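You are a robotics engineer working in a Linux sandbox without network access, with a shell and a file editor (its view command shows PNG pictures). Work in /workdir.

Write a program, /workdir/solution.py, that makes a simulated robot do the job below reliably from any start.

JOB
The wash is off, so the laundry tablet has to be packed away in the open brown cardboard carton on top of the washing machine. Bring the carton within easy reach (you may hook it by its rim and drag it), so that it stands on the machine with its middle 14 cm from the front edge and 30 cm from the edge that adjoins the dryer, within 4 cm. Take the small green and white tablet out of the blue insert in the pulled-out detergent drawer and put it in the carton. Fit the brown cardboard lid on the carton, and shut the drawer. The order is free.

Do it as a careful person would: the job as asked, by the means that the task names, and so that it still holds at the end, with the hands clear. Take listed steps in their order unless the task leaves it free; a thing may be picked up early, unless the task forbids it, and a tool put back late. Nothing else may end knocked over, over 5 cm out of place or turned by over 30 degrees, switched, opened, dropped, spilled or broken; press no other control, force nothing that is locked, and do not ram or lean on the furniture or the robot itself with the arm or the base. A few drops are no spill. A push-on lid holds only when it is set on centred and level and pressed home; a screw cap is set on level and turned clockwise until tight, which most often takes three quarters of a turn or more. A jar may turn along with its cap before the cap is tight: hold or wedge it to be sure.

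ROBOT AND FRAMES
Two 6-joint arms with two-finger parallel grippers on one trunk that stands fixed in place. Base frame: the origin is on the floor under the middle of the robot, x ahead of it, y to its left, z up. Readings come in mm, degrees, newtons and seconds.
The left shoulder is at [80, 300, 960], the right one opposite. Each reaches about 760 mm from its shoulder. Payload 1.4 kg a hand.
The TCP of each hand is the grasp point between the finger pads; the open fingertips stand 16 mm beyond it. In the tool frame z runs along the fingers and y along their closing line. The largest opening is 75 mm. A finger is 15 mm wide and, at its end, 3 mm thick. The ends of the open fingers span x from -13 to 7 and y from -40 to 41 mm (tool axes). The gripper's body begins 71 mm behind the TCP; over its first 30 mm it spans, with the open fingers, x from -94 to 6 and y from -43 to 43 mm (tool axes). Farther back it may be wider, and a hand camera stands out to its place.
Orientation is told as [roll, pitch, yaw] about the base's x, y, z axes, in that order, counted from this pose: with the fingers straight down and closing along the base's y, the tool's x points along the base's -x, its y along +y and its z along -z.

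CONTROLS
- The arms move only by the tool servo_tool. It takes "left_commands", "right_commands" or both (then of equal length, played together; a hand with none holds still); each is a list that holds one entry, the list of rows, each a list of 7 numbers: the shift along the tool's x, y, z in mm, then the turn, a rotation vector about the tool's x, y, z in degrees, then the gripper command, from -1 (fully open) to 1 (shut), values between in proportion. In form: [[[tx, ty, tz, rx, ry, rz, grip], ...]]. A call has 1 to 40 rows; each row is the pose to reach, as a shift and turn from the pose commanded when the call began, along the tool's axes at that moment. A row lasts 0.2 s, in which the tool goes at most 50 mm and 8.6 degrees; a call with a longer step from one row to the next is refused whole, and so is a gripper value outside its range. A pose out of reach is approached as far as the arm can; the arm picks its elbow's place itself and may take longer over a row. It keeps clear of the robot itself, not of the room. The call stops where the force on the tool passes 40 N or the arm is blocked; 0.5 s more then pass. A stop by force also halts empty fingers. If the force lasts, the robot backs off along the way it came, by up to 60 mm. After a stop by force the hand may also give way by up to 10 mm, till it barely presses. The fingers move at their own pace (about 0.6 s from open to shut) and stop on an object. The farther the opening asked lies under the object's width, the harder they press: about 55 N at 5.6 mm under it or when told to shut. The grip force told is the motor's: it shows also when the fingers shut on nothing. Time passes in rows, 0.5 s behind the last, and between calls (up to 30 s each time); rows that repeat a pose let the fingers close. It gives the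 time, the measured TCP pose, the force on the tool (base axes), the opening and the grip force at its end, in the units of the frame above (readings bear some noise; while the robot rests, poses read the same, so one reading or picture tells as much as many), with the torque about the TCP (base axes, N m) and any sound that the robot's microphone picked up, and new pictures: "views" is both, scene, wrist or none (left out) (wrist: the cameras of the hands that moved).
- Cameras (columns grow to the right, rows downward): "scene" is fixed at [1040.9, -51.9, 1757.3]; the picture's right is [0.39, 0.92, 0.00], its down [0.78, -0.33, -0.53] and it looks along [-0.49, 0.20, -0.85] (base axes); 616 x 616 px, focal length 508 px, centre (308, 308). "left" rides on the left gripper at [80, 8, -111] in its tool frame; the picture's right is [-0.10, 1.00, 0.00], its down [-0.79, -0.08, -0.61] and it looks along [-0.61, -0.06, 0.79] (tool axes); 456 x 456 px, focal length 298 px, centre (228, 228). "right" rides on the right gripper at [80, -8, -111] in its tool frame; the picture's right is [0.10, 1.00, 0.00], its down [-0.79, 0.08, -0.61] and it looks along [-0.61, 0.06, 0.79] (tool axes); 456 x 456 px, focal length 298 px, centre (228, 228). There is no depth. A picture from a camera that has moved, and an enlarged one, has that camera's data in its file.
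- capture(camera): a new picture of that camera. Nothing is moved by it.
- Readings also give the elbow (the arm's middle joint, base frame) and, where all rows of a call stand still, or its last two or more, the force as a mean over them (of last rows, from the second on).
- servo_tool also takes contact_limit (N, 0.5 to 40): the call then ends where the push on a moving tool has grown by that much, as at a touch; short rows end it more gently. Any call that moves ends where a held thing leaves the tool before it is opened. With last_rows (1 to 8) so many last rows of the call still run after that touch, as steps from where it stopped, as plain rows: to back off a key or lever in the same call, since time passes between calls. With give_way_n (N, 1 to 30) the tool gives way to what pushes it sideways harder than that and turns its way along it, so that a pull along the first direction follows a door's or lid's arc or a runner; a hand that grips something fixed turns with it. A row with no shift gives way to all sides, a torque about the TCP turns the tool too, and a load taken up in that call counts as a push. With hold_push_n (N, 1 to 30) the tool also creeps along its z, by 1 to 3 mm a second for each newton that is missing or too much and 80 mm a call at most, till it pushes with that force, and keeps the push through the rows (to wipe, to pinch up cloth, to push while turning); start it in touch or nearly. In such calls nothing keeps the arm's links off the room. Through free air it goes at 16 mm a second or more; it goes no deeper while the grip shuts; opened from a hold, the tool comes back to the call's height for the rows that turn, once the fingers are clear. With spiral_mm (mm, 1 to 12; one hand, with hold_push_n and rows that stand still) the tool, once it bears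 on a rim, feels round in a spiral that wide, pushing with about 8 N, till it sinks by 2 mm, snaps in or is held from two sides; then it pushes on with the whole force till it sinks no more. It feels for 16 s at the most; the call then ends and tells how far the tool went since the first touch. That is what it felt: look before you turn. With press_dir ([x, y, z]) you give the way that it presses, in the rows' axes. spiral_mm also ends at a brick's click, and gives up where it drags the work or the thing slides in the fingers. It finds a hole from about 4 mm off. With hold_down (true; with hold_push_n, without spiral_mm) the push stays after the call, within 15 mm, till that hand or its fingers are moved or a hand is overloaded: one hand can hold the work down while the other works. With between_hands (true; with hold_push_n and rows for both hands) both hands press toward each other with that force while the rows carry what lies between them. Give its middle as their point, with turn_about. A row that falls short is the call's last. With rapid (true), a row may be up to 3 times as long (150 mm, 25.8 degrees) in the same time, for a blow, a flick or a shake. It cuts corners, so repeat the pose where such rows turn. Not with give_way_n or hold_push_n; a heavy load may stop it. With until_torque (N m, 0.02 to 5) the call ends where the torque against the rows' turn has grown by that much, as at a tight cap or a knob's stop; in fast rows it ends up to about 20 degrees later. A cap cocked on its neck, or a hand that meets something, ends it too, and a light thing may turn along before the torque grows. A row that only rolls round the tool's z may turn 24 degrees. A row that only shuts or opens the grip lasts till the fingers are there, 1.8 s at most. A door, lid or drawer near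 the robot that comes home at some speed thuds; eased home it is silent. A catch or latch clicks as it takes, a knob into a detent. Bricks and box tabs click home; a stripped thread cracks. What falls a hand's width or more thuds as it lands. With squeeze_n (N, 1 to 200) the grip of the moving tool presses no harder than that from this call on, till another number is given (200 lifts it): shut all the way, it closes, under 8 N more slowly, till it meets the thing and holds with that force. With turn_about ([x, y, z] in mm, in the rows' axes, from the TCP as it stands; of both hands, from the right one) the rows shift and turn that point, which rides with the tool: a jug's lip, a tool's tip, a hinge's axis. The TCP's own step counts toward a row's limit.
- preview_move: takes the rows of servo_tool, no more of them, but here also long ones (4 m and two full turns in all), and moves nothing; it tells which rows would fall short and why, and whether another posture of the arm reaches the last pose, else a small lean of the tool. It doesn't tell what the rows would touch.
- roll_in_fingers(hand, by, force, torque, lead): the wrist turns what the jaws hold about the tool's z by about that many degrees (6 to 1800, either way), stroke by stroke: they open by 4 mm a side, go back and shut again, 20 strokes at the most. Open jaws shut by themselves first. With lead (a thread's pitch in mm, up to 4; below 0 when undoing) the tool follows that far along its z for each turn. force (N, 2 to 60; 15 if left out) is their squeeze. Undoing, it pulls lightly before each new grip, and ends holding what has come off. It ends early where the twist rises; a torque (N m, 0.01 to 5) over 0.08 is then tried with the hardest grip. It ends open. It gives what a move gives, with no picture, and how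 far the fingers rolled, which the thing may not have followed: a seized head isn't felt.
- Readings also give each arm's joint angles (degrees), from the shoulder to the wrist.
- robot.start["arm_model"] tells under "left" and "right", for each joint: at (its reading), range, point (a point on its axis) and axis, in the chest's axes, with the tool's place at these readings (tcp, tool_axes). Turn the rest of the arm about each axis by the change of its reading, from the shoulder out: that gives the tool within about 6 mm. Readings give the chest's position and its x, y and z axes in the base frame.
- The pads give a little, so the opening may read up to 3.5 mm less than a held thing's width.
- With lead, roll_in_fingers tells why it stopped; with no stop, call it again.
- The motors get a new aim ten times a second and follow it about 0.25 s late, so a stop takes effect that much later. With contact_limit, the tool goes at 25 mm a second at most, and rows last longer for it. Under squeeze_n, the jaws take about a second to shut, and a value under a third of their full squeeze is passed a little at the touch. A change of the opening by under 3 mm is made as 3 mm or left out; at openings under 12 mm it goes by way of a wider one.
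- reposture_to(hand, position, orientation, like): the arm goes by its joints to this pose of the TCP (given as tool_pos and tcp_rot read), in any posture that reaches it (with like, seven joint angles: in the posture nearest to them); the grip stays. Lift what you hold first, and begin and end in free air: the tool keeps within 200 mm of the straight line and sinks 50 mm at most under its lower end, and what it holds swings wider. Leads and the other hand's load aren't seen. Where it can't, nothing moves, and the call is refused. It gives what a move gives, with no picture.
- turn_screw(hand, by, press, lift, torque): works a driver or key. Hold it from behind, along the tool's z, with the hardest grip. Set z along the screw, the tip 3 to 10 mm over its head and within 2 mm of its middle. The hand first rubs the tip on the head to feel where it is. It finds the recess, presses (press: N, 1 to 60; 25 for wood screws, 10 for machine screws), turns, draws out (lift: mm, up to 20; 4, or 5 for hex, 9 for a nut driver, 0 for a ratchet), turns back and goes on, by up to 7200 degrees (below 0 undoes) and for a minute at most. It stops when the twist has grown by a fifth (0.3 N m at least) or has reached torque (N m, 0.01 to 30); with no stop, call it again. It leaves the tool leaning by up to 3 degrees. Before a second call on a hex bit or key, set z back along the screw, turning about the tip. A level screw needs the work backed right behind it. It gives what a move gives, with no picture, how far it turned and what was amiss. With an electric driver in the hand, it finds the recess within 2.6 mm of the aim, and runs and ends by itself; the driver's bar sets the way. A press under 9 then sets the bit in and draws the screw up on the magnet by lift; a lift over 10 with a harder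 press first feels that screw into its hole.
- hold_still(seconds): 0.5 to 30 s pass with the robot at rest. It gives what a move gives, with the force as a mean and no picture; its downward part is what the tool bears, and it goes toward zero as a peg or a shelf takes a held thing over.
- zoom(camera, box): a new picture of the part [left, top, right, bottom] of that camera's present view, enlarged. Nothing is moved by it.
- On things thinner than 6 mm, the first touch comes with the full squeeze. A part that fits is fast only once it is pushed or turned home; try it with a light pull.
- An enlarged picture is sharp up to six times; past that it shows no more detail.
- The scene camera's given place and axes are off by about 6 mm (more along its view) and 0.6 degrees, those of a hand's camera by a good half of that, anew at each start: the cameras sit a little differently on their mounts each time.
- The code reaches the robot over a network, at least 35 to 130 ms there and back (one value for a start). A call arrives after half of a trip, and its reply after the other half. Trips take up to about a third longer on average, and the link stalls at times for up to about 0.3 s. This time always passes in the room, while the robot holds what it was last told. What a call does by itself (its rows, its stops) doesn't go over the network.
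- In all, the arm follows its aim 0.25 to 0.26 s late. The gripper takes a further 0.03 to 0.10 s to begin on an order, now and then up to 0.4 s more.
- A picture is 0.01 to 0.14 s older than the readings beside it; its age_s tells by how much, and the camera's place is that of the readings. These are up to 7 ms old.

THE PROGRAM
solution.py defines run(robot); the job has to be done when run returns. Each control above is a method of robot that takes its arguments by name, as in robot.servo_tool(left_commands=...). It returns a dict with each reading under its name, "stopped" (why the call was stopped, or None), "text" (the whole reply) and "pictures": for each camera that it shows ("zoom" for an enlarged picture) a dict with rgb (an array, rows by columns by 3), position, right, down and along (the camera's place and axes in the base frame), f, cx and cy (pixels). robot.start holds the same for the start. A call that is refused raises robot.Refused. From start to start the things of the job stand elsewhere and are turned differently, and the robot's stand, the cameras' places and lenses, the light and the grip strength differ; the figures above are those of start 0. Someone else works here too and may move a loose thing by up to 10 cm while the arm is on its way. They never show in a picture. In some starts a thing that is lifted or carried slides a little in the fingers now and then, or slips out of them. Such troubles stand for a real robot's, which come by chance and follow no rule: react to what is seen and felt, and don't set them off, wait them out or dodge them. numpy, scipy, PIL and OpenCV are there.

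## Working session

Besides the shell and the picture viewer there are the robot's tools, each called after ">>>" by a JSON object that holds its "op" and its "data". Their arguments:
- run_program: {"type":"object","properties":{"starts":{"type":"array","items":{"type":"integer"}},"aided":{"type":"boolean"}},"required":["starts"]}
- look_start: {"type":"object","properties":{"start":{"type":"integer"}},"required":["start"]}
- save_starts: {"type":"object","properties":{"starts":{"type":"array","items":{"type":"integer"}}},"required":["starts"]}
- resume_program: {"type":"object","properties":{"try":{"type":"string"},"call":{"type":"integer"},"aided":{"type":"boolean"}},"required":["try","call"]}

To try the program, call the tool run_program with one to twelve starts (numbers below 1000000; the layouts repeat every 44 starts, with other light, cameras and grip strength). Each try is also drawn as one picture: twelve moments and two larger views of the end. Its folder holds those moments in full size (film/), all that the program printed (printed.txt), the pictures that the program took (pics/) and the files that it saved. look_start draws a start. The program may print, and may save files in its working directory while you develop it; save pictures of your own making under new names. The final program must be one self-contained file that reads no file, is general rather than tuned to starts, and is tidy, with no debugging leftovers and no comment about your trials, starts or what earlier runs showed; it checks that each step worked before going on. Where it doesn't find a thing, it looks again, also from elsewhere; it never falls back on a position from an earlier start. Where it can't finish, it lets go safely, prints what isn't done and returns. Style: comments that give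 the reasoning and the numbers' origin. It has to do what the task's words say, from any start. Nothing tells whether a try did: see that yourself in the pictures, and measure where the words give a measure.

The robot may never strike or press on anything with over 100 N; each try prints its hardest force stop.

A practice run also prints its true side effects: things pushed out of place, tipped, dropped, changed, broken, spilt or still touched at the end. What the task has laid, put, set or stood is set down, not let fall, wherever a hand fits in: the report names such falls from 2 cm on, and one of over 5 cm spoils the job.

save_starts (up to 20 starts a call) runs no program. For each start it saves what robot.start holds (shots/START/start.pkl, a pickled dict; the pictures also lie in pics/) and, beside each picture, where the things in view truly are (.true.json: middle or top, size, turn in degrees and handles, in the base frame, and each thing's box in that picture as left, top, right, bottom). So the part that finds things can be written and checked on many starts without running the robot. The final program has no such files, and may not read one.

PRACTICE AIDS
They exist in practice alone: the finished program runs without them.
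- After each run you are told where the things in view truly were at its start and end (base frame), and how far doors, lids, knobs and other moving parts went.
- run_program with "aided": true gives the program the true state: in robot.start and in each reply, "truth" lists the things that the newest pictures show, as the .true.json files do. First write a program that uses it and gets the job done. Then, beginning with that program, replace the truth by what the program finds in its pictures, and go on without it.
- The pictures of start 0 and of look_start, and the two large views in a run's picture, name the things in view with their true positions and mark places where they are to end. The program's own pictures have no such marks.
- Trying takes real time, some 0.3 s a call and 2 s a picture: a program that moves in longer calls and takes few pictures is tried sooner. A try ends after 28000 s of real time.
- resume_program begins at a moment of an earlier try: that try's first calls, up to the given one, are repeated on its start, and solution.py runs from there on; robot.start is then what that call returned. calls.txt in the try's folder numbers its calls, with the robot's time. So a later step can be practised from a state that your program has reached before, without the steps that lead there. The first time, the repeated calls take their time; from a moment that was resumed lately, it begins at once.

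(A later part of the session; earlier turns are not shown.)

```bash
cd /workdir; cat src/70_job.py
```

```text
# ---------------------------------------------------------------- the job

CARD_SQUEEZE, LID_SQUEEZE, TABLET_SQUEEZE = 15.0, 22.0, 20.0    # N; gentle, yet well over the weights
SLIDE_PUSH, HOME_PUSH = 8.0, 12.0           # N; of a fingertip on the lid
DRAWER_PUSH = 34.0                          # N; a catch takes 25 at the most, the joints' friction 8
MOST_STEPS, MOST_SETBACKS, MOST_SHOVES = 30, 7, 6          # the job needs about 8 steps when all goes well


def within_reach(plan, what):
    if not np.isfinite(plan.cost):
        raise Setback(f"neither hand can reach {what}")
    return plan


class Job:
    """Looks, picks the step that is due, does it, and looks again, till nothing is left."""

    def __init__(self, robot):
        self.link = Link(robot)
        self.arms = {hand: Arm(self.link, hand) for hand in HANDS}
        self.scene = Scene(self.link, self.arms)
        self.planner = Planner(self.scene, self.arms)
        self.rests, self.stance = {}, 0
        self.ready = self.pressed = False
        self.slide_push, self.shoves, self.last_side = SLIDE_PUSH, 0, np.zeros(3)
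        self.errand = None                  # while something is carried: how to put it back

    # -- deciding

    def next_step(self):
        """The step that is due, with its arguments; None when the job is done."""
        scene = self.scene
        if not scene.packed:
            return (self.seek_tablet,) if scene.tablet is None else self.packing_step()
        if scene.drawer_out:
            return self.shut_drawer, within_reach(self.planner.push_drawer(), "the drawer")
        return self.closing_step() if scene.covered else self.covering_step()

    def as_far_as_can(self, action, way, plan_for):
        """A step for the whole way, else for its first part; the rest follows with a new grip."""
        for end in () if way is None else (len(way), 8, 6, 4):
            plan = plan_for(way[:end])
            if np.isfinite(plan.cost):
                return action, plan, way[:end]
        return None

    def carton_step(self, way):
        return self.as_far_as_can(self.drag_carton, way, self.planner.drag)

    def lid_step(self, way):
        return self.as_far_as_can(self.slide_lid, way, self.planner.slide)

    def packing_step(self):
        scene, planner = self.scene, self.planner
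        picks = [planner.pick_tablet(arm, scene.tablet) for arm in self.arms.values()]
        picks.sort(key=lambda pick: pick[0].cost)
        picks = [pick for pick in picks if pick[0].cost < picks[0][0].cost + 25]
        # A lid far out is fetched first, since the carton at its goal may bar the way to it.
        if min(norm(scene.lid[:2, 3] - arm_base(hand)[:2]) for hand in HANDS) > 620:
            step = self.lid_step(planner.clearing_way())
            if step:
                return step
        if not picks:
            raise Setback("neither hand can reach the tablet")
        puts = [planner.put_tablet(plan.arm, scene.carton, width + 16).cost for plan, width, _ in picks]
        direct = (self.pack_tablet, *picks[np.argmin(puts)]) if min(puts) < np.inf else None
        # Where the hand would be cramped in the carton, that is first brought nearer.
        step = direct if min(puts) < ROOMY else None
        step = (step or self.carton_step(planner.packing_way([(plan.arm, width + 16) for plan, width, _ in picks]))
                or direct or self.relay_step(*picks[0]) or self.lid_step(planner.clearing_way()))
        if not step:
            raise Setback("no way is found to bring tablet and carton together")
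        return step

    def relay_step(self, plan, width, play):
        """Where one hand reaches the tablet and only the other the carton, it is passed by way of the top."""
        scene, planner = self.scene, self.planner
        other = next(arm for arm in self.arms.values() if arm is not plan.arm)
        relay = planner.relay_tablet(plan, width + 16, other)
        if relay is None or norm(relay[-1, :3, 3] - scene.tablet[:3, 3]) < 40:
            return None
        if planner.put_tablet(other, scene.carton, TABLET[0] + 16).cost < np.inf:
            return self.pack_tablet, plan, width, play, relay
        return self.carton_step(planner.packing_way([(other, TABLET[0] + 16)], relay))

    def covering_step(self):
        scene = self.scene

        def carton_way(to, lid):
            return scene.way(scene.carton, to, CARTON, (lid, LID))

        def lid_way(to, carton):
            return scene.way(scene.lid, to, LID, (carton, CARTON))

        for pick, grasp, lid, carton in itertools.islice(self.planner.lid_plans(), 150):
            # Where both have to move, one goes first, past the other, which must then have a way too.
            step = None
            if lid is None and carton is None:
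                step = self.put_lid_on, pick, grasp
            elif lid is not None and (carton is None or carton_way(carton, lid) is not None):
                step = self.lid_step(lid_way(lid, scene.carton))
            if not step and carton is not None and (lid is None or lid_way(lid, carton) is not None):
                step = self.carton_step(carton_way(carton, scene.lid))
            if step and self.planner.lay_lid(pick.arm, grasp, scene.carton if carton is None else carton) is not None:
                return step
        raise Setback("no way is found to put the lid on")

    def closing_step(self):
        scene, planner = self.scene, self.planner
        if not scene.seated:
            return self.seating_step()
        if not self.pressed:
            return self.press_lid, within_reach(planner.slide((scene.carton @ SEAT)[None]), "the lid")
        off = scene.off_goal(scene.carton)
        # Once it has been moved shut, the carton is left alone wherever it is surely good enough.
        if off < (GOOD_ENOUGH if self.shoves else NEAR_GOAL):
            return None
        self.shoves += 1
        seat = scene.carton @ SEAT
        goal = planner.on_machine(*GOAL[:, None], seat[2, 3], yaw_of(seat))[0]
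        step = self.lid_step(scene.way(seat, goal, LID, None)) if self.shoves <= MOST_SHOVES else None
        if step is None and off > GOOD_ENOUGH:
            raise Setback("no way is found to bring the shut carton to its place")
        return step

    def seating_step(self):
        scene = self.scene
        offset = (inverse(scene.carton) @ scene.lid)[:3, 3]
        # Lying level on the rim, the lid has to go in from where it overhangs.
        sides = scene.low_sides() or [np.sign(offset[i]) * np.eye(3)[i] for i in (0, 1)]
        options = [(self.planner.nudge(scene.carton, scene.lid, side, max(side @ offset, 0) + 10), side) for side in sides]
        # Two low sides take turns, since one may jam the other.
        plan, side = min(options, key=lambda option: option[0].cost + 100 * (option[1] @ self.last_side > 0))
        self.last_side = side
        step = (self.nudge_lid, plan, side) if plan.cost < np.inf else self.lid_step(self.planner.seating_way(sides))
        if not step:
            raise Setback("neither hand can reach the lid's low side")
        return step

    # -- between the steps

    def stand_back(self):
        """Folds the empty arms away, out of the camera's sight; another stance gives it another view."""
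        if self.errand:
            self.end_errand(done=False)
        for arm in self.arms.values():
            if arm.hand not in self.rests:
                self.rests[arm.hand] = self.planner.rest(arm)
            rest = self.rests[arm.hand][3 * self.stance % len(self.rests[arm.hand])]
            if norm(step_between(arm.aim, rest)) > 1:
                arm.travel(rest, self.scene.blocks(arm))

    def get_bearings(self):
        """The hands start low over the things; they rise by the shoulder alone before they swing."""
        scene = self.scene
        for arm in self.arms.values():
            joints = arm_joints(arm.hand, arm.aim)
            joints[1] = max(joints[1] - 14, -40)
            arm.glide(arm_frames(arm.hand, joints)[3], pace=25)
        if scene.locate():
            scene.carton, scene.lid = scene.sight_boxes()
            scene.sight_soap()
            self.stand_back()
            self.ready = scene.locate()
        if not self.ready:
            raise Unseen("the machine with its open drawer isn't to be seen")

    def approach(self, plan, gap, thing):
        """Brings the hand before a thing; gives the plan's poses as it has to aim them to meet that."""
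        arm, scene = plan.arm, self.scene
        arm.grip(gap)
        arm.travel(plan.poses[0], scene.blocks(arm))
        if not scene.stands_still(thing):
            raise Setback(f"the {thing} has been moved")
        arm.settle(plan.poses[0])
        return moved(scene.hand_error(arm, scene.hand_view(arm), thing, plan.poses[1, :3, 3])) @ plan.poses

    @contextmanager
    def visit(self, plan, gap, thing, leave):
        """Approaches a thing and, whatever happens there, takes the hand away empty."""
        arm, poses = plan.arm, self.approach(plan, gap, thing)
        try:
            yield poses
        finally:
            if arm.gap != gap:
                arm.grip(gap)
            arm.glide(leave(arm.aim), pace=15)

    def take(self, arm, poses, width, squeeze, blocks):
        """Takes a thing by the poses (before, on, lifted), and notes how to put it back."""
        before, on, lifted = poses
        gap = arm.gap
        arm.reach(before)
        before = arm.aim                    # noted in free air, since a touch spoils the command's lead
        try:
            arm.reach(on)
            on = arm.aim
            arm.grip(0, squeeze_n=squeeze)
            if abs(arm.opening - width) > 7:
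                raise arm.failure("the fingers missed")
            arm.glide(nudged(lifted, step_between(poses[0], before)))
            arm.settle(lifted, within=8, at_worst=np.inf)
        except Setback:
            arm.grip(gap)
            arm.glide(before)
            raise
        arm.trail = [arm.aim]
        self.errand = arm, gap, (before, on, arm.aim), blocks

    def end_errand(self, done=True):
        """After a setback the hand goes back the way it came, and what it holds goes back to its place."""
        arm, gap, (before, on, lifted), blocks = self.errand
        if not done:
            trail, arm.trail = arm.trail, []
            arm.glide(arm.aim, *trail[::-1], pace=20)
        if arm.holding:
            arm.travel(lifted, blocks(), pace=25)
            arm.glide(on)
            arm.grip(gap)
            arm.glide(before)
        self.errand, arm.load = None, arm.load[:0]

    # -- the steps

    def seek_tablet(self):
        """Where the scene camera can't see the tablet, a hand's camera looks from above."""
        scene = self.scene
        hidden = scene.overview.on_level(scene.overview.pixels(scene.carton[:3, 3] + [0, 0, 70]), TOP)
        insert = scene.insert[:3, 3] - [0, 0, INSERT[2] / 2]
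        places = [insert, scene.carton[:3, 3] - [0, 0, 30], hidden, insert + 45 * scene.machine[:3, 1]]
        for place in places:
            plan = self.planner.peek(place)
            if np.isfinite(plan.cost):
                plan.arm.grip(WIDEST)
                plan.arm.travel(plan.poses[0], scene.blocks(plan.arm))
                scene.note_tablet(scene.sight_tablet(scene.hand_view(plan.arm)))
                if scene.tablet is not None:
                    return
        raise Unseen("the tablet isn't to be seen")

    def drag_carton(self, plan, way):
        arm, scene = plan.arm, self.scene
        with self.visit(plan, WALL_GAP, "carton", lambda tool: backed(tool, 55, 14)) as (before, on, *_):
            arm.reach(before, on)
            arm.grip(0, squeeze_n=CARD_SQUEEZE)
            held = way @ inverse(way[0]) @ arm.pose
            scene.carton = way[-1]
            arm.glide(*(arm.offset(pose) for pose in held), pace=14)
            arm.settle(held[-1], within=4)
            # The closing fingers have shifted the carton by the arm's error, so the camera sees it home.
            for _ in range(2):
                now = scene.measure(way[-1], CARTON, SLID_SPREAD, [(scene.lid, LID)])
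                if now is None or not 5 < displacement(now, way[-1]) < 60:
                    break
                arm.reach(way[-1] @ inverse(levelled(now, CARTON)) @ arm.pose)

    @contextmanager
    def pressing(self, plan, force):
        """A fingertip bears on the lid with about that force; yields the commands for its way."""
        arm, up, along = plan.arm, np.eye(3)[2], plan.poses[1, :3, 2]
        # The arm gives way by 0.9 mm for each newton, and the soft wrist by 3 more across the fingers.
        give = force * (0.9 * up + 3.0 * (up - along[2] * along))
        with self.visit(plan, 0, "lid", lambda tool: moved(give + 34 * up) @ tool) as (_, *touch, _):
            arm.reach(shift(z=14) @ touch[0])
            commands = [moved(-give) @ arm.offset(pose) for pose in touch]
            arm.glide(commands[0], pace=7)
            lead = arm.aim[:3, 3] - arm.pose[:3, 3]
            yield commands
            # The arm is still bent by the friction and would fling the lid on as the finger lifts.
            arm.glide(moved((arm.pose[:3, 3] + lead - arm.aim[:3, 3]) * [1, 1, 0]) @ arm.aim, pace=12)

    def slide_lid(self, plan, way):
        """Slides the lid, and the carton if it is on that.  It lags, so the camera sees it home."""
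        arm, scene = plan.arm, self.scene
        with self.pressing(plan, self.slide_push) as commands:
            for _ in range(6):
                start, was = arm.pose[:3, 3], scene.lid[:3, 3]
                arm.glide(*commands, pace=12)
                step = (arm.pose[:3, 3] - start) * [1, 1, 0]
                if not scene.follow_lid(step) or norm(scene.lid[:3, 3] - was) < 0.6 * norm(step) - 5:
                    self.slide_push = min(self.slide_push + 2, HOME_PUSH)
                    raise arm.failure("the finger has slipped on the lid")
                miss = (way[-1, :3, 3] - scene.lid[:3, 3]) * [1, 1, 0]
                if not 5 < norm(miss) < 70:
                    break
                commands = [moved(miss) @ arm.aim]

    def nudge_lid(self, plan, side):
        """Pushes a low skirt in, by strokes, till the one opposite drops or the carton goes along instead."""
        arm, scene = plan.arm, self.scene
        start, level = scene.carton, not scene.low_sides()
        inward = -start[:3, :3] @ side
        with self.visit(plan, NUDGE_GAP, "lid", lambda tool: moved(-35 * inward) @ tool) as (clear, close, _):
            arm.reach(clear)
            arm.glide(arm.offset(close), pace=8)
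            for _ in range(5):
                # The skirt rises as it goes in; fingers that kept their height would jam it.
                stroke = max((scene.carton[:3, 3] - scene.lid[:3, 3]) @ inward, 0) + 8
                arm.glide(moved(stroke * (inward + [0, 0, 0.2])) @ arm.aim, pace=8)
                if not scene.measure_covered([scene.carton]) or scene.seated or displacement(scene.carton, start) > 12:
                    break
                print("stroke", round(stroke), (inverse(scene.carton) @ scene.lid)[:3, 3].round(), round(tilt_of(scene.lid), 1))
                if not level and not any(low @ side > 0 for low in scene.low_sides()):
                    break

    def press_lid(self, plan):
        with self.pressing(plan, HOME_PUSH):
            self.pressed = True

    def pack_tablet(self, plan, width, play, relay=None):
        """Takes the tablet to the carton, or by the poses of a relay to where the other hand can get it."""
        arm, scene = plan.arm, self.scene
        above, near, on = self.approach_tablet(plan, width + play)
        self.take(arm, (near, on, above), width, TABLET_SQUEEZE, lambda: scene.blocks(arm))
        arm.load = np.array([[0, 0, TIP - 7, 20.0]])
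        if relay is None:
            entry, *down = self.hold_tablet_over_carton(arm, width + 16)
        else:
            entry, *down = relay
            arm.travel(entry, scene.blocks(arm), pace=28)
        arm.reach(entry)
        arm.glide(*(arm.offset(pose) for pose in down), pace=8)
        arm.settle(down[-1], within=4, at_worst=22)         # the tablet may meet the floor early
        scene.packed = relay is None and arm.holding
        arm.grip(width + 14)
        arm.glide(*(arm.offset(pose) for pose in [*down[-2::-1], entry]), pace=12)
        self.end_errand()

    def approach_tablet(self, plan, gap):
        """Like approach.  The insert tells the hand's error, height included, and then the tablet its place."""
        arm, scene = plan.arm, self.scene
        expected, scene.tablet = scene.tablet[:3, 3], None
        arm.grip(gap)
        arm.travel(plan.poses[0], scene.blocks(arm))
        arm.settle(plan.poses[0])
        view = scene.hand_view(arm)
        # Without the insert the height is in doubt, so the fingertips go down till they touch.
        in_insert = scene.in_drawer(expected)
        fix = scene.hand_error(arm, view, "insert", expected) if in_insert else np.array([0, 0, -5.0])
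        # From a flat hand the insert's wall hides the tablet, in part or wholly.
        seen, whole = scene.sight_tablet(view, 4), scene.sight_tablet(view, TABLET[1] - 4)
        if not in_insert if seen is None else norm(seen[:3, 3] - expected) > 28:
            raise arm.failure("the tablet isn't where it was")
        print("tablet off", None if seen is None else (seen[:3, 3] - expected).round(1), whole is not None)
        return moved(fix + (0 if whole is None else whole[:3, 3] - expected)) @ plan.poses

    def hold_tablet_over_carton(self, arm, gap):
        """Carries the tablet to where the carton now is; gives the poses from there to its floor."""
        scene = self.scene
        for _ in range(3):
            plan = self.planner.put_tablet(arm, scene.carton, gap)
            if not np.isfinite(plan.cost):
                break
            arm.travel(plan.poses[0], scene.blocks(arm), pace=28)
            if scene.stands_still("carton"):
                arm.settle(plan.poses[0])
                return moved(scene.hand_error(arm, scene.hand_view(arm), "carton", plan.poses[2, :3, 3])) @ plan.poses
            scene.find_carton()
        raise Setback("the carton has been moved too far to put the tablet in")

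    def shut_drawer(self, plan):
        """Pushes the drawer in, and on till its catch is heard or the push is firm."""
        arm, scene = plan.arm, self.scene
        inward = scene.machine[:3, 1]
        with self.visit(plan, 0, "drawer", lambda tool: moved(-45 * inward) @ arm.offset(arm.pose)) as (before, *_, home):
            arm.reach(before)
            at_home = arm.offset(home)
            # Fingers that point along the runners are stiff, so the robot's own force stop may come first.
            with suppress(Stopped):
                reply = arm.glide(moved(-22 * inward) @ at_home, pace=9)
                for _ in range(22):
                    short = (home[:3, 3] - arm.pose[:3, 3]) @ inward
                    if norm(arm.force) > DRAWER_PUSH or ("heard" in reply and short < 20):
                        break
                    # The soft arm swerves under the push, so half of that is taken out at each step.
                    swerve = step_between(arm.pose, home)
                    swerve[:3] -= (swerve[:3] @ inward) * inward
                    step = 3 if norm(arm.force) > 24 else 6
                    reply = arm.glide(moved(step * inward) @ nudged(arm.aim, swerve / 2), pace=4)
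            short = (home[:3, 3] - arm.pose[:3, 3]) @ inward
            print("drawer", short.round(1), arm.force.round(1))
            arm.glide(moved(-max(short + 10, 0) * inward) @ at_home)
            # The readings may be 15 mm off, and after a stop the hand gives way by 10.
            scene.drawer_out = 0 if short < 28 else short

    def put_lid_on(self, pick, grasp):
        arm, scene = pick.arm, self.scene
        grasps, outs, _ = self.planner.lid_grasps
        self.pressed = False
        look, *poses = self.approach(pick, LID_GAP, "lid")
        arm.reach(look)
        self.take(arm, poses, LID[2], LID_SQUEEZE, lambda: scene.blocks(arm, lid=False))
        lid = scene.measure_held(pick.poses[2] @ inverse(poses[1]) @ arm.pose, inverse(grasps[grasp]),
                                 others=[(scene.carton, CARTON)])
        lids, held = self.hold_lid_over_carton(arm, grasp, inverse(arm.pose) @ lid)
        _, down, drawn, level = lids @ inverse(held)
        arm.reach(shift(z=24) @ down)
        arm.glide(*(arm.offset(pose) for pose in (down, drawn, level)), pace=5)
        arm.grip(WIDEST)
        arm.trail = []
        arm.glide(moved(50 * lids[-1, :3, :3] @ outs[grasp]) @ arm.aim, pace=8)
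        scene.lid = lids[-1]
        self.end_errand()

    def hold_lid_over_carton(self, arm, grasp, held):
        """Carries the lid to where the carton now is; gives its poses from there on, and that in the hand."""
        scene = self.scene
        x, y = combinations(np.linspace(-82, 82, 8), np.linspace(-52, 52, 6))
        for _ in range(3):
            lids = self.planner.lay_lid(arm, grasp, scene.carton)
            if lids is None:
                break
            # The load is taken thicker than it is, since the arm sags on its way.
            arm.load = np.insert(placed(held, np.stack([x, y, 0 * x], -1)), 3, 27, 1)
            arm.travel(shift(z=15) @ lids[0] @ inverse(held), scene.blocks(arm, lid=False), pace=25)
            arm.reach(lids[0] @ inverse(held))
            # The arm's error changes with its posture, so the lid is measured again where it counts.
            lid = scene.measure_held(arm.pose, held, behind=[(scene.carton, CARTON)])
            print("held change", step_between(arm.pose @ held, lid).round(1))
            held = inverse(arm.pose) @ lid
            now = scene.measure(scene.carton, CARTON, FLAT_SPREAD, [(lid, LID)])
            if now is not None and displacement(now, scene.carton) < 7:
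                return lids, held
            scene.find_carton(lid)
            # An open carton is easily fetched back, a shut one isn't; but the lid needs its place to wait in.
            if (scene.off_stage(scene.carton) > 25 and scene.beyond_goal(scene.carton) > -20
                    and footprint_gap(scene.carton, CARTON, scene.lid, LID) > 12):
                break
        raise Setback("the carton has been moved too far to put the lid on")

    # -- all of it

    def advance(self):
        """Looks and does one step; tells whether there was one left."""
        scene = self.scene
        if not self.ready:
            self.get_bearings()
        self.stand_back()
        scene.survey()
        scene.check_drawer()
        if not scene.covered:
            scene.find_tablet()
        step = self.next_step()
        if step is not None:
            action, *arguments = step
            action(*arguments)
        return step is not None

    def work(self):
        setbacks = 0
        for _ in range(MOST_STEPS):
            try:
                if setbacks == MOST_SETBACKS or not self.advance():
                    break
            except Setback as setback:
                print("Setback:", setback)
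                setbacks += 1
                self.stance += isinstance(setback, Unseen)
        if self.ready:
            with suppress(Setback):
                self.stand_back()
        self.report()

    def report(self):
        scene = self.scene
        placed_well = scene.carton is not None and scene.off_goal(scene.carton) < GOAL_TOLERANCE
        parts = (("the tablet isn't in the carton", scene.packed), ("the drawer isn't shut", not scene.drawer_out),
                 ("the lid isn't home", self.pressed and scene.seated), ("the carton isn't in its place", placed_well))
        missing = [words for words, done in parts if not done]
        print("Not done: " + "; ".join(missing) if missing else "Done.")


def run(robot):
    Job(robot).work()
```

```bash
cd /workdir; cat src/50_scene.py
```

```text
# ---------------------------------------------------------------- what stands where

FLAT_SPREAD = (8, 8, 1.5, 0.3, 0.3, 4)      # how far off a thing on the machine's top may be
SLID_SPREAD = (12, 12, 1.5, 0.3, 0.3, 7)    # one that has just been slid
INSERT_SPREAD = (8, 8, 0.3, 0.1, 0.1, 4)    # the insert, which lies loose in the drawer
FREE_SPREAD = (9, 9, 9, 4, 4, 4)            # one on the carton
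HELD_SPREAD = (8, 8, 8, 6, 6, 4)            # one in the hand, about its grasp
ARM_SPREAD = (8, 8, 8, 2.5, 2.5, 2.5)       # and the hand itself, from where it is read
SURE = 0.75                                 # share of the edges in sight that a true fit has


def levelled(pose, size):
    return standing(*pose[:2, 3], TOP + size[2] / 2, yaw_of(pose))


def displacement(a, b):
    """How far a box's corner has gone at the most between two poses."""
    return norm(placed(a, corners(LID)) - placed(b, corners(LID))).max()


class Scene:
    """Finds the things and keeps their poses in the base frame."""

    def __init__(self, link, arms):
        self.link, self.arms = link, arms
        self.camera_error, self.white, self.overview = np.zeros(6), None, None
        self.machine = self.carton = self.lid = self.soap = self.insert = self.tablet = None
        self.drawer_out, self.packed = DRAWER_TRAVEL, False

    # -- pictures

    def view(self, picture):
        view = View(picture, self.camera_error, self.white)
        for arm in self.arms.values():
            view.hide_balls(*arm.balls())
        return view

    def wide_view(self):
        self.picture = self.link.call("capture", camera="scene")["pictures"]["scene"]
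        self.overview = self.view(self.picture)
        return self.overview

    def close_view(self, point, radius):
        """An enlarged picture of what lies within a radius of a point."""
        whole = self.overview
        size = whole.cover.shape[0]
        side = int(np.clip(2 * radius * whole.focal / whole.depth(point), size / 6, size))
        left, top = (int(np.clip(c - side / 2, 0, size - side)) for c in whole.pixels(point))
        reply = self.link.call("zoom", camera="scene", box=[left, top, left + side, top + side])
        return self.view(reply["pictures"]["zoom"])

    def hand_view(self, arm):
        view = View(self.link.call("capture", camera=arm.hand)["pictures"][arm.hand])
        balls = hand_balls(arm.opening)
        view.hide_balls(placed(arm.pose, balls[:, :3]), balls[:, 3] - 3)
        return view

    def hidden(self, centres, radii, points):
        """The share of the points that balls (..., n, 3) hide from the scene camera."""
        rays = points - self.overview.eye
        lengths = norm(rays)
        centres = centres - self.overview.eye
        along = centres @ np.swapaxes(rays / lengths[..., None], -1, -2)
        covers = (norm(centres)[..., None] ** 2 - along ** 2 < (radii[:, None] + 6) ** 2)
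        return (covers & (along < lengths[..., None, :])).any(-2).mean(-1)

    # -- finding

    def find_box(self, view, size, beside=(), hiding=()):
        """A box that stands on the machine beside others, and maybe behind some; or None."""
        others = [*beside, *hiding]
        for strict in (1.0, 0.6, 0.35):
            fits = [fit_box(view, pose, size, FLAT_SPREAD, others)
                    for pose in search_box(view, self.machine, size, others, strict)]
            fits = [fit for fit in fits if fit[2] > 0.3 and all(footprint_gap(fit[0], size, *box) > -12 for box in beside)]
            pose, support, _ = max(fits, key=lambda fit: fit[1] * fit[2] ** 0.3, default=(None, 0, 0))
            if support >= SURE:
                return pose
        return None

    def locate(self):
        """Finds the machine and trues the camera; tells whether that worked."""
        self.camera_error = np.zeros(6)
        view = self.wide_view()
        machine = find_machine(view)
        if machine is None:
            return False
        self.machine = machine
        x, y = combinations(np.linspace(LEFT + 20, RIGHT - 20, 30), np.linspace(FRONT + 40, BACK - 20, 30))
        spots = view.pixels(placed(machine, np.stack([x, y, 0 * x + TOP], -1)))
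        colours = np.stack([sample(np.float32(self.picture["rgb"][..., i]), spots) for i in range(3)], -1)
        self.white = np.median(colours[sample(view.bright, spots) > 0.8], 0)
        view, boxes = self.view(self.picture), []
        for size in (CARTON, LID):
            pose = self.find_box(view, size, boxes)
            if pose is not None:
                spot = view.on_level(view.pixels(pose[:3, 3]), TOP + size[2] / 2)
                boxes.append((standing(*spot, yaw_of(pose)), size))
        self.camera_error, self.machine = calibrate(view, machine, boxes)
        self.overview = self.view(self.picture)
        self.insert = self.machine @ shift(z=INSERT_RIM - INSERT[2] / 2)
        return True

    def sight_boxes(self):
        """Carton and lid, anywhere on the machine's top; None for one that isn't found."""
        carton = self.find_box(self.overview, CARTON)
        return carton, self.find_box(self.overview, LID, [] if carton is None else [(carton, CARTON)])

    def sight_soap(self):
        """Notes the soap, to keep clear of it; out of sight, it stays where it was seen."""
        for patch in blobs(cv2.GaussianBlur(self.overview.lime, (0, 0), 1.5) > 0.09):
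            spots = self.overview.on_level(patch, TOP + 0.7 * SOAP[2])
            (x, y), (length, width), yaw = cv2.minAreaRect(np.float32(spots[:, :2]))
            if 1200 < length * width < 12000 and self.inset(np.array([x, y, TOP])) > -100:
                self.soap = standing(x, y, TOP + SOAP[2] / 2, yaw), np.array([length, width, SOAP[2]])
                break

    def survey(self):
        """Finds the things in the whole picture and measures them in enlarged ones."""
        self.wide_view()
        self.sight_soap()
        # What held before is tried first, since a shut carton may pass for an open one.
        attempts = (self.find_covered, self.find_apart) if self.covered else (self.find_apart, self.find_covered)
        if not any(attempt() for attempt in attempts):
            raise Unseen("the carton and the lid aren't both to be seen")

    def find_apart(self):
        """Measures carton and lid where each stands on the machine; tells whether they do."""
        rough_carton, rough_lid = self.sight_boxes()
        if rough_carton is None or rough_lid is None:
            return False
        carton = self.measure(rough_carton, CARTON, FLAT_SPREAD, [(rough_lid, LID)])
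        lid = self.measure(rough_lid, LID, FLAT_SPREAD, [(rough_carton, CARTON)])
        if lid is None:                     # it may have tipped over an edge
            lid = self.measure(rough_lid, LID, FREE_SPREAD, [(rough_carton, CARTON)])
        if carton is None or lid is None:
            return False
        self.carton, self.lid = levelled(carton, CARTON), levelled(lid, LID)
        return True

    def find_covered(self):
        guesses = search_box(self.overview, self.machine, CARTON, strict=0.6)[:2]
        return self.measure_covered(guesses + ([] if self.carton is None else [self.carton]))

    def measure_covered(self, guesses):
        """Measures a lid on the carton, seated or askew, and the carton by what shows below it."""
        if not guesses:
            return False
        view = self.close_view(guesses[0][:3, 3] + [0, 0, 20], 195)
        lid = self.fit_on_top(view, guesses)
        if lid is None:
            return False
        carton, support, _ = max((fit_box(view, guess, CARTON, FLAT_SPREAD, [(lid, LID)])
                                  for guess in [*guesses, levelled(lid, CARTON)]), key=lambda fit: fit[1])
        if support >= SURE - 0.15:
            self.carton, self.lid = levelled(carton, CARTON), lid
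        return support >= SURE - 0.15

    def fit_on_top(self, view, cartons):
        """The lid's pose, tried from all the ways it may lie on a carton that stands about there."""
        ways = np.stack(combinations((0, -1, 1), (0, -1, 1), (0,)), -1)
        starts = [*askew(SKIRT * ways, 17 * ways), *askew(SKIRT * ways[1:], 40 * ways[1:]), shift(z=SKIRT) @ SEAT]
        fits = [fit_box(view, carton @ start, LID, FREE_SPREAD, behind=[(carton, CARTON)])
                for carton in cartons for start in starts]
        x, y = combinations(*(np.linspace(-0.42, 0.42, 12) * side for side in LID[:2]))
        for lid, support, _ in sorted(fits, key=lambda fit: -fit[1]):
            # An open carton has nearly the outline of a shut one, but a dark inside.
            spots = placed(lid, np.stack([x, y, 0 * x + LID[2] / 2], -1))
            face = sample(view.bright, view.pixels(spots[view.shows(spots)]))
            if support >= SURE and len(face) and np.percentile(face, 10) > 0.7 * np.percentile(face, 90):
                return lid
        return None

    @property
    def covered(self):
        return self.lid is not None and self.lid[2, 3] > RIM - 2 * LID[2]

    def low_sides(self):
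        """The carton's sides toward which the lid slopes; a skirt on the rim makes 7 degrees or more."""
        normal = (inverse(self.carton) @ self.lid)[:3, 2]
        return [np.sign(normal[i]) * np.eye(3)[i] for i in (0, 1) if abs(normal[i]) > np.sin(np.radians(3.3))]

    @property
    def seated(self):
        return self.covered and not self.low_sides() and self.lid[2, 3] < (self.carton @ SEAT)[2, 3] + SKIRT / 2

    def measure(self, guess, size, spread, others=(), behind=()):
        """A box's pose from an enlarged picture: None if it isn't there, the guess if it is hidden."""
        pose, support, share = fit_box(self.close_view(guess[:3, 3], 165), guess, size, spread, others, behind)
        if share < 0.15:
            return guess
        return pose if support >= SURE - 0.05 else None

    def measure_held(self, tool, held, **around):
        """The lid in a hand that holds it about so; its skirt's foot and top edge are easily mixed up."""
        guess = tool @ held
        pose, support = fit_box_loosely(self.close_view(guess[:3, 3], 165), guess, LID, HELD_SPREAD,
                                        inverse(held)[:3, 3], np.outer((0, -12, 12), (0, 0, 1)), **around)
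        if support < SURE - 0.05:
            raise Setback("the lid isn't to be seen in the hand")
        return pose

    def shape(self, thing):
        """A thing as a box to be fitted: its pose, its size, its outline's look, and what may lie behind."""
        return {"carton": (self.carton, CARTON, TAN_EDGE, [(self.lid, LID)]),
                "lid": (self.lid, LID, TAN_EDGE, [(self.carton, CARTON)]),
                "insert": (self.insert, INSERT, BLUE_EDGE, []),
                "drawer": (*self.drawer_blocks(self.drawer_out)[0], BRIGHT_EDGE, [])}[thing]

    def hand_error(self, arm, view, thing, point):
        """How far beside a point on a thing the hand has to aim to meet it; also trues the view.

        The hand's camera shares the error of the arm's readings, up to 20 mm at the fingertips, so
        it sees the thing where the readings have to go.  An unsure fit gives no correction.
        """
        pose, size, look, behind = self.shape(thing)
        pivot = placed(inverse(pose) @ arm.pose, [[0, 0, -HAND_LENGTH / 2]])[0]
        steps = 11 * np.array([(0, 0), (1, 0), (-1, 0), (0, 1), (0, -1)]) @ view.camera[:3, :2].T
        seen, support = fit_box_loosely(view, pose, size, ARM_SPREAD, pivot, steps, look=look, behind=behind)
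        error = seen @ inverse(pose) if support > 0.5 else np.eye(4)
        print("fix", thing, round(support, 2), (placed(seen @ inverse(pose), [point])[0] - point).round())
        view.camera = inverse(error) @ view.camera
        return placed(error, [point])[0] - point

    def stands_still(self, thing):
        """Someone else works here, so carton and lid are looked at again just before they are touched."""
        if thing not in ("carton", "lid"):
            return True
        pose, size, _, near = self.shape(thing)
        now = self.measure(pose, size, FLAT_SPREAD, *(((), near) if self.covered else (near, ())))
        return now is not None and displacement(now, pose) < 12

    def find_carton(self, lid=None):
        """Finds the carton anew while a hand is at work, maybe with the lid in it."""
        lid = [(self.lid if lid is None else lid, LID)]
        found = self.find_box(self.wide_view(), CARTON, hiding=lid)
        found = None if found is None else self.measure(found, CARTON, FLAT_SPREAD, lid)
        if found is None:
            raise Unseen("the carton isn't to be seen any more")
        self.carton = levelled(found, CARTON)

    def follow_lid(self, step):
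        """Measures the lid after a finger has slid by that step on it; tells whether it was found."""
        if self.covered:
            return self.measure_covered([moved(share * step) @ self.carton for share in (0.7, 1, 0.3)])
        self.lid = moved(0.95 * step) @ self.lid
        now = self.measure(self.lid, LID, SLID_SPREAD, [(self.carton, CARTON)])
        if now is not None:
            self.lid = levelled(now, LID)
        return now is not None

    def sight_tablet(self, view, least=10):
        """The tablet's pose by its green top, if least mm of its width show, on whatever it lies on."""
        green = cv2.GaussianBlur(view.green / (view.bright + 0.15), (0, 0), 1.5)
        surfaces = ((TOP + LID[2], self.on_lid), (TOP, self.on_top), (INSERT_FLOOR, self.in_drawer))
        for patch in blobs(green > 0.17):
            for floor, holds in surfaces:
                spots = view.on_level(patch, floor + TABLET[2] - 2)
                (x, y), sides, yaw = cv2.minAreaRect(np.float32(spots[:, :2]))
                if holds(np.array([x, y, floor])) and least < min(sides) and 25 < max(sides) < 70:
                    return standing(x, y, floor + TABLET[2] / 2, yaw + 90 * (sides[1] > sides[0]))
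        return None

    def find_tablet(self):
        """Looks all over the machine, then closely; a tablet out of sight stays where it was seen."""
        seen = self.sight_tablet(self.overview)
        if seen is not None or not self.packed:
            view = self.close_view((self.insert if seen is None else seen)[:3, 3], 100)
            closer = self.sight_tablet(view)
            seen = seen if closer is None else closer
            insert, support, _ = fit_box(view, self.insert, INSERT, INSERT_SPREAD, self.drawer_blocks(self.drawer_out)[:1],
                                         look=BLUE_EDGE)
            if support >= SURE - 0.15:      # its round corners bear nothing out
                self.insert = standing(*insert[:2, 3], self.insert[2, 3], yaw_of(insert))
        self.note_tablet(seen)

    def check_drawer(self):
        """A drawer whose blue insert still shows isn't shut."""
        y = np.arange(-INSERT_HALF, FRONT, 5.0)
        spots = placed(self.machine, np.stack([0 * y, y, 0 * y + INSERT_RIM], -1))
        blue = sample(cv2.GaussianBlur(self.overview.blue, (0, 0), 1.5), self.overview.pixels(spots)) > 0.09
        if blue.sum() > 2:
            self.drawer_out = max(self.drawer_out, DRAWER_TRAVEL - INSERT_HALF - y[blue].min())

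    def note_tablet(self, seen):
        if seen is not None:
            self.tablet = seen
            self.packed = (np.abs((inverse(self.carton) @ seen)[:3, 3]) < CARTON / 2).all()

    # -- places

    def local(self, points):
        return placed(inverse(self.machine), np.reshape(points, (-1, 3))).reshape(np.shape(points))

    def inset(self, points):
        """How far points lie within the machine's flat top, seen from above."""
        x, y = np.moveaxis(self.local(points)[..., :2], -1, 0)
        return np.min([x - LEFT, RIGHT - x, y - SHOULDER, BACK - y], 0)

    def on_top(self, point):
        return self.inset(point) > 0

    def on_lid(self, point):
        return self.lid is not None and distance_to([(self.lid, LID)], point[None])[0] < 3

    def in_drawer(self, point):
        x, y, _ = self.local(point)
        return abs(x) < PANEL_HALF and PANEL_FACE < y < FRONT

    def footing(self, poses, size, load=(0.0, 0.0)):
        """How far an upright box may be out of place before a load on it tips it off the top.

        The load must lie within the part of the outline that the top bears.  That part shrinks at
        a stroke when a side slips over an edge, so it is tried on smaller tops too.
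        """
        run = np.linspace(-0.5, 0.5, 25)
        ring = np.array([p for t in run for p in ((t, -0.5, 0), (t, 0.5, 0), (-0.5, t, 0), (0.5, t, 0))]) * size
        ways = np.radians(np.arange(0, 360, 7.5))
        reach = np.float32((ring[:, :2] - load) @ np.array([np.cos(ways), np.sin(ways)]))
        inset = self.inset(placed(poses, ring))[..., None]
        return np.min([less + np.maximum(np.where(inset > less, reach, -100).max(-2).min(-1), 0)
                       for less in (0, 8, 16, 24)], 0)

    def way(self, start, end, size, other):
        """Poses that take a box over the top past another and the small things, straight or in a bow."""
        loose = self.tablet is not None and not self.packed and self.tablet[2, 3] < TOP + TABLET[2]
        tablet = (self.tablet, TABLET) if loose and self.on_top(self.tablet[:3, 3]) else None
        run = np.linspace(0, 1, 11)
        step = end[:3, 3] - start[:3, 3]
        aside = np.cross([0, 0, 1], step) / max(norm(step), 1)
        yaws = yaw_of(start) + run * wrapped(yaw_of(end) - yaw_of(start))
        for bow in (0, 35, -35, 70, -70, 120, -120):
            spots = start[:3, 3] + np.outer(run, step) + np.outer(4 * bow * run * (1 - run), aside)
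            poses = standing(*spots.T, yaws)
            margins = [WALL - 10 - self.local(placed(poses, corners(size)))[..., 1].max(-1)]
            margins += [footprint_gap(poses, size, *box) - spare
                        for box, spare in ((other, 10), (self.soap, 18), (tablet, 35)) if box is not None]
            if all((margin >= min(0, margin[0] - 2)).all() for margin in margins):
                footing = self.footing(poses, size)
                if footing.min() >= min(30, footing[0] - 2, footing[-1] - 2):
                    return poses
        return None

    def off_goal(self, poses):
        return norm(self.local(poses[..., :3, 3])[..., :2] - GOAL)

    @property
    def stage(self):
        """Where the open carton is to stand.  Fitting the lid pushes it on by about 14 mm, and a
        shut carton is far easier pushed than pulled, so this is short of the goal."""
        goal = placed(self.machine, [[*GOAL, TOP]])[0]
        toward = min((arm_base(hand) - goal for hand in HANDS), key=norm) * [1, 1, 0]
        return goal + 14 * toward / norm(toward)

    def off_stage(self, poses):
        return norm(poses[..., :2, 3] - self.stage[:2])

    def beyond_goal(self, poses):
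        """How far a thing would have to be pulled toward the robot."""
        goal = placed(self.machine, [[*GOAL, TOP]])[0]
        return (poses[..., :3, 3] - goal) @ (goal - self.stage) / norm(goal - self.stage)

    def drawer_blocks(self, out):
        """The drawer's panel first, then its handle, tray and insert."""
        frame = self.machine @ shift(y=DRAWER_TRAVEL - out)
        parts = [block((-PANEL_HALF, PANEL_FACE, 740), (PANEL_HALF, PANEL_FACE + 13, PANEL_TOP), frame),
                 block((-43, PANEL_FACE - 32, 768), (43, PANEL_FACE, 782), frame)]
        if out > 10:
            parts += [block((-80, PANEL_FACE, 720), (80, FRONT, INSERT_FLOOR - 2), frame),
                      *hollow(frame @ inverse(self.machine) @ self.insert, INSERT, 3)[:4]]
        return parts

    def blocks(self, arm, carton=True, lid=True, drawer=True):
        """All that an arm has to keep clear of."""
        other = next(a for a in self.arms.values() if a is not arm)
        centres, radii = other.balls()
        base, shoulder = arm_base(arm.hand), arm_base(other.hand)
        found = [block((LEFT, FRONT, 0), (RIGHT, BACK, TOP), self.machine),
                 block((RIGHT, FRONT - 25, 0), (RIGHT + 620, BACK, TOP), self.machine),     # dryer
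                 block((100, FRONT - 30, 0), (RIGHT, FRONT, 803), self.machine),            # dial, keys, door
                 block((-2000, WALL, 0), (2000, WALL + 500, 2500), self.machine),
                 block(BEAM[0] - 12, BEAM[1] + 12),         # the robot itself keeps this far from it
                 block((-75, -30, 850), (-15, 30, 2000)),
                 block(base - [35, 35, 100], base + [35, 35, 20]),
                 block(shoulder - [60, 60, 100], shoulder + [80, 60, 110]),
                 block((centres - radii[:, None]).min(0), (centres + radii[:, None]).max(0))]
        if self.soap is not None:
            found.append(self.soap)
        if drawer:
            found += self.drawer_blocks(self.drawer_out)
        if carton and self.carton is not None:
            found += hollow(self.carton, CARTON, CARD)
        if lid and self.lid is not None:
            found.append((self.lid, LID))
        return found
```

```bash
cd /workdir/dev; cat wrap.py ed.py replay.py t18.py plansim.py judge.py; ls /workdir; ls /workdir/tries 2>/dev/null | tail -30
```

```text
"development wrapper: logs the calls, the steps and the truth; restores the state on a resume"
import sys,pickle,glob,os,time,traceback
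import numpy as np
import sol
from sol import *
np.set_printoptions(linewidth=220,suppress=True)
NAMES={'keepsake box':'carton','keepsake box lid':'lid','laundry tablet':'tablet','washing machine detergent drawer':'drawer','detergent insert':'insert','laundry soap bar':'soap'}
class Proxy:
    def __init__(s,robot): s.r=robot; s.start=robot.start; s.Refused=robot.Refused; s.log=[]; s.T={}; s.n=0; s.job=None; s.note(robot.start); s.trace=open('trace.txt','w')
    def note(s,r):
        ch=[]
        for t in r.get('truth',[]) or []:
            k=NAMES.get(t['name'])
            if k:
                v=(t.get('centre'),t.get('yaw'),t.get('tilt'))
                if k not in s.T or v!=(s.T[k].get('centre'),s.T[k].get('yaw'),s.T[k].get('tilt')): ch.append(f"{k} {v}")
                s.T[k]=t
        return ch
    def __getattr__(s,name):
        def f(**k):
            r=getattr(s.r,name)(**k); s.n+=1; s.log.append((name,k,r)); ch=s.note(r)
            who=[x.name for x in traceback.extract_stack() if x.filename.endswith('sol.py')][2:-1]
            line=f"{s.n} {'.'.join(who)} "
            for h in HANDS:
                if h+'_commands' in k:
                    extra=[l for l in r['text'].split('\n') if not l.startswith(('left_','right_','chest','time_s')) and 'joints allow' not in l]
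                    line+=f"{h[0]} x{len(k[h+'_commands'][0])} t{r['time_s']} {r[h+'_tool_pos']} {r[h+'_tcp_rot']} F{r[h+'_wrist_force']} gap {r[h+'_finger_gap']} {r[h+'_grip_force']} {r['stopped'] or ''} {extra or ''}"
            print(line,*ch,file=s.trace,flush=True)
            return r
        return f
def err(p,t,period=180):
    if p is None or t is None: return None
    return np.append(p[:3,3]-t['centre'],wrapped(yaw_of(p)-t['yaw'],period)).round(1).tolist()
def where(sc,p): return None if p is None else f"({sc.local(p[:3,3])[0]:.0f},{sc.local(p[:3,3])[1]:.0f},{wrapped(yaw_of(p)-yaw_of(sc.machine),180):.0f})"
SC=('camera_error','white','machine','carton','lid','soap','insert','tablet','drawer_out','packed')
def run(robot,verbose=True):
    P=Proxy(robot); job=Job(P); sc=job.scene; states={}
    ns=job.next_step; steps=[]; notes=open('notes.txt','w')
    def note(*a):
        print(*a,file=notes,flush=True); print('#',*a,file=P.trace,flush=True)
        if str(a[0]).startswith(('Setback','Done','Not')): steps.append('<'+' '.join(map(str,a)).replace('Setback: ','')[:90]+'>')
    sol.print=note
    def key(r): return (round(r['time_s'],1),*r['left_tool_pos'],*r['right_tool_pos'])
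    def next_step():
        states[key(job.link.readings)]=pickle.dumps(({k:getattr(sc,k) for k in SC},{k:v for k,v in job.__dict__.items() if k not in('link','arms','scene','planner','next_step','get_bearings')},{h:(a.aim,a.gap) for h,a in job.arms.items()}))
        pickle.dump(states,open('states.pkl','wb'))
        t=time.process_time(); st=ns()
        e=' '.join(f"{k}{err(getattr(sc,k),P.T.get(k))}" for k in ('carton','lid','tablet') if k in P.T and not(k=='tablet' and sc.packed))
        d=''
        if st and len(st)>1 and isinstance(st[1],Plan) and st[1].arm:
            d=f"{st[1].arm.hand} c{st[1].cost:.0f} dip{np.degrees(np.arcsin(-st[1].poses[1][2,2])):.0f}"
            if len(st)>2 and isinstance(st[2],np.ndarray) and st[2].ndim==3: d+=' to '+where(sc,st[2][-1])
        steps.append(f"{st[0].__name__.split('_')[0] if st else 'end'}{P.n}")
        note(f"[{P.n}] C{where(sc,sc.carton)} L{where(sc,sc.lid)} {e} -> {st and st[0].__name__} {d} {time.process_time()-t:.0f}s")
        return st
    job.next_step=next_step
    if robot.start['time_s']>1:
        best=(1e9,None)
        for f in sorted(glob.glob('/workdir/runs/*/states.pkl')):
            for k,v in pickle.load(open(f,'rb')).items():
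                d=np.abs(np.subtract(k,key(robot.start))).sum()
                if d<=best[0]: best=(d,v,f)
        print('state',round(best[0],1),best[2],key(robot.start))
        a,b,c=pickle.loads(best[1]); sc.__dict__.update(a); job.__dict__.update(b)
        for h in c: job.arms[h].aim,job.arms[h].gap=c[h]
    try: job.work()
    finally:
        print(*steps)
        for n,k,r in P.log:
            for p in r.get('pictures',{}).values(): p['rgb']=np.asarray(p['rgb'])
        pickle.dump(P.log,open('log.pkl','wb'))
def sub(f,a,b,n=1):
    f='/workdir/'+f; s=open(f).read(); assert s.count(a)>=1,(f,a); open(f,'w').write(s.replace(a,b,n))
def between(f,a,b,new):
    f='/workdir/'+f; s=open(f).read(); i=s.index(a); j=s.index(b,i) if b else len(s); open(f,'w').write(s[:i]+new+s[j:])
H,A,V,M,S,P,J=('src/'+n+'.py' for n in '10_head 20_arm 30_vision 40_motion 50_scene 60_plan 70_job'.split())
"replays a logged step with the present code, as long as it makes the same calls"
from t18 import *
import sol
class Ended(Exception): pass
def replay(name,k):
    r,j=state(name,k)
    class R:
        class Refused(Exception): pass
        n=k-1
        def __getattr__(s,f):
            def call(**a):
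                if s.n>=len(r.log) or r.log[s.n][0]!=f: raise Ended(s.n+1)
                s.n+=1; return r.log[s.n-1][2]
            return call
    j.link.robot=R(); return r,j
from rl import *
def state(name,k):
    "job as it was at the last planning before call k"
    r=Run(name); S=list(pickle.load(open(r.d+'/states.pkl','rb')).items())
    t=[x['time_s'] for n,_,x in r.log[:k] if n=='servo_tool'][-1]
    key,v=[s for s in S if s[0][0]<=t+0.05][-1]
    rd=next(x for n,_,x in r.log if n=='servo_tool' and abs(x['time_s']-key[0])<0.06)
    class R:
        class Refused(Exception): pass
        start=rd
    j=Job(R()); a,b,c=pickle.loads(v); j.scene.__dict__.update(a); j.__dict__.update(b)
    for h in c: j.arms[h].aim,j.arms[h].gap=c[h]
    j.scene.overview=View(r.pic(r.calls('locate.wide')[-1]),j.scene.camera_error)
    return r,j
def aims(r,hand,start,k0,k1):
    for k in range(k0,k1+1):
        n,a,x=r.log[k-1]
        if hand+'_commands' in a:
            row=a[hand+'_commands'][0][-1]; st=np.eye(4); st[:3,3]=row[:3]; st[:3,:3]=Rotation.from_rotvec(row[3:6],degrees=True).as_matrix(); start=start@st
            print(k,'aim',start[:3,3].round(),arm_joints(hand,start).round(),'read',x[hand+'_tool_pos'],x[hand+'_joint angles'])
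    return start
if __name__=='__main__':
    r,j=state('027_start53',11); st=j.next_step(); p=st[1]
    print(p.poses[:2,:3,3].round(), arm_joints('left',p.poses[:2]).round(), joint_slack(arm_joints('left',p.poses[:2])))
    aims(r,'left',j.arms['left'].aim,11,20)
"ideal execution of the plans on the true layout"
import sys,time
from fake import *
def setup(i):
    r=Fake(i); j=Job(r); sc=j.scene; T=r.T
    t=T['laundry tablet']; sc.machine=standing(*t['centre'][:2],0,t['yaw']+90)
    P=lambda n:standing(*T[n]['centre'],T[n]['yaw'])
    sc.carton=levelled(P('keepsake box'),CARTON); sc.lid=levelled(P('keepsake box lid'),LID); sc.tablet=P('laundry tablet')
    sc.soap=(P('laundry soap bar'),SOAP) if 'laundry soap bar' in T else None
    sc.insert=sc.machine@shift(z=768); sc.overview=View(r.start['pictures']['scene'])
    j.link.readings=dict(r.start)
    return j
def put(j,arm,pose):
    e=Rotation.from_matrix((pose@inverse(DOWN))[:3,:3]).as_euler('xyz',degrees=True)
    j.link.readings[arm.hand+'_tool_pos']=pose[:3,3]; j.link.readings[arm.hand+'_tcp_rot']=e; arm.aim=pose
def desc(plan,k):
    p=plan.poses[k]; q=arm_joints(plan.arm.hand,p)
    return f"{plan.arm.hand[0]} c{plan.cost:.0f} dip{np.degrees(np.arcsin(-p[2,2])):.0f} q{q[3:].round().astype(int).tolist()}"
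def where(sc,p): return f"({sc.local(p[:3,3])[0]:.0f},{sc.local(p[:3,3])[1]:.0f},{wrapped(yaw_of(p)-yaw_of(sc.machine),180):.0f})"
def nud(j,arm,g):
    c=j.scene.carton; L=j.planner.lay_lid(arm,g,c); o=(inverse(c)@L[-1])[:2,3]; r=[]
    i=np.argmax(abs(o)); w0=np.sign(o[i])*np.eye(3)[i]; w1=np.cross([0,0,1],w0)
    for w in (w0,w1,-w1,-w0):
        p=j.planner.nudge(c,c@askew(SKIRT*w,12*w),w,20); r.append(f"{p.cost:.0f}")
    return f"fit{arm.rate((L@j.planner.lid_grasps[0][g])[None],j.scene.blocks(arm,carton=False,lid=False),25,6)[0]:.0f} N"+'/'.join(r)
def sim(i,noise=1):
    rng=np.random.default_rng(i); j=setup(i); sc=j.scene; out=[]; t0=time.time()
    for n in ('drag_carton','slide_lid','pack_tablet','shut_drawer','put_lid_on'): setattr(j,n,n)
    for a in j.arms.values(): put(j,a,j.planner.rest(a)[0])
    out.append(f"carton{where(sc,sc.carton)} lid{where(sc,sc.lid)} M{sc.machine[:2,3].round()}")
    def rough(p): return nudged(p,noise*rng.normal(size=6)*[3,3,0,0,0,2.5])
    for k in range(14):
        try: name,*a=j.next_step()
        except Setback as s: out.append('FAIL '+str(s)); break
        if name=='drag_carton': sc.carton=rough(a[1][-1]); out.append(f"drag {len(a[1])} {where(sc,a[1][-1])} {desc(a[0],1)}")
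        if name=='slide_lid': sc.lid=rough(a[1][-1]); out.append(f"slide {len(a[1])} {where(sc,a[1][-1])} {desc(a[0],1)}")
        if name=='pack_tablet' and len(a)>3:
            t=a[3][-1]@inverse(a[0].poses[-1])@sc.tablet; sc.tablet=rough(levelled(t,TABLET)); out.append(f"RELAY {where(sc,t)} {desc(a[0],-1)}"); continue
        if name=='pack_tablet': sc.packed=True; out.append(f"pick w{a[1]:.0f}+{a[2]} {desc(a[0],-1)} put {desc(j.planner.put_tablet(a[0].arm,sc.carton,a[1]+16),-1)}")
        if name=='shut_drawer':
            sc.drawer_out=0; out.append("drawer "+(desc(a[0],-1)+f" v{(sc.machine[:3,1]@a[0].poses[-1][:3,2]):.2f}" if a[0].arm else 'FAIL'))
        if name=='put_lid_on': out.append(f"LID {desc(a[0],2)} off {sc.off_goal(sc.carton):.0f} G{j.planner.lid_grasps[0][a[1]][:2,3].round()} {nud(j,a[0].arm,a[1])}"); break
    else: out.append('FAIL loop')
    print(i,f"{time.time()-t0:.0f}s",' | '.join(out),flush=True)
if __name__=='__main__':
    for i in eval(sys.argv[1]): sim(i)
"distance of the carton from its goal, from a run's traces"
import sys,glob,re,numpy as np
from rl import Run
for d in sorted(glob.glob('/workdir/runs/'+sys.argv[1]+'_*')):
    r=Run(d.split('/')[-1]); T0=r.truth(4); T=r.truth(10**6)
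    t=T0['laundry tablet']; a=np.radians(t['yaw']+90); R=np.array([[np.cos(a),-np.sin(a)],[np.sin(a),np.cos(a)]])
    c,l=T['keepsake box'],T['keepsake box lid']
    print(d.split('/')[-1],'off',(R.T@(np.array(c['centre'][:2])-t['centre'][:2])-[179,238]).round(),'lid',np.subtract(l['centre'],c['centre']),'lean',sum('leant' in x for x in r.lines),'meet',sum('would meet' in x for x in r.lines),'thud',sum('thud' in x for x in r.lines))
dev
pics
runs
shots
solution.py
src
start0
```

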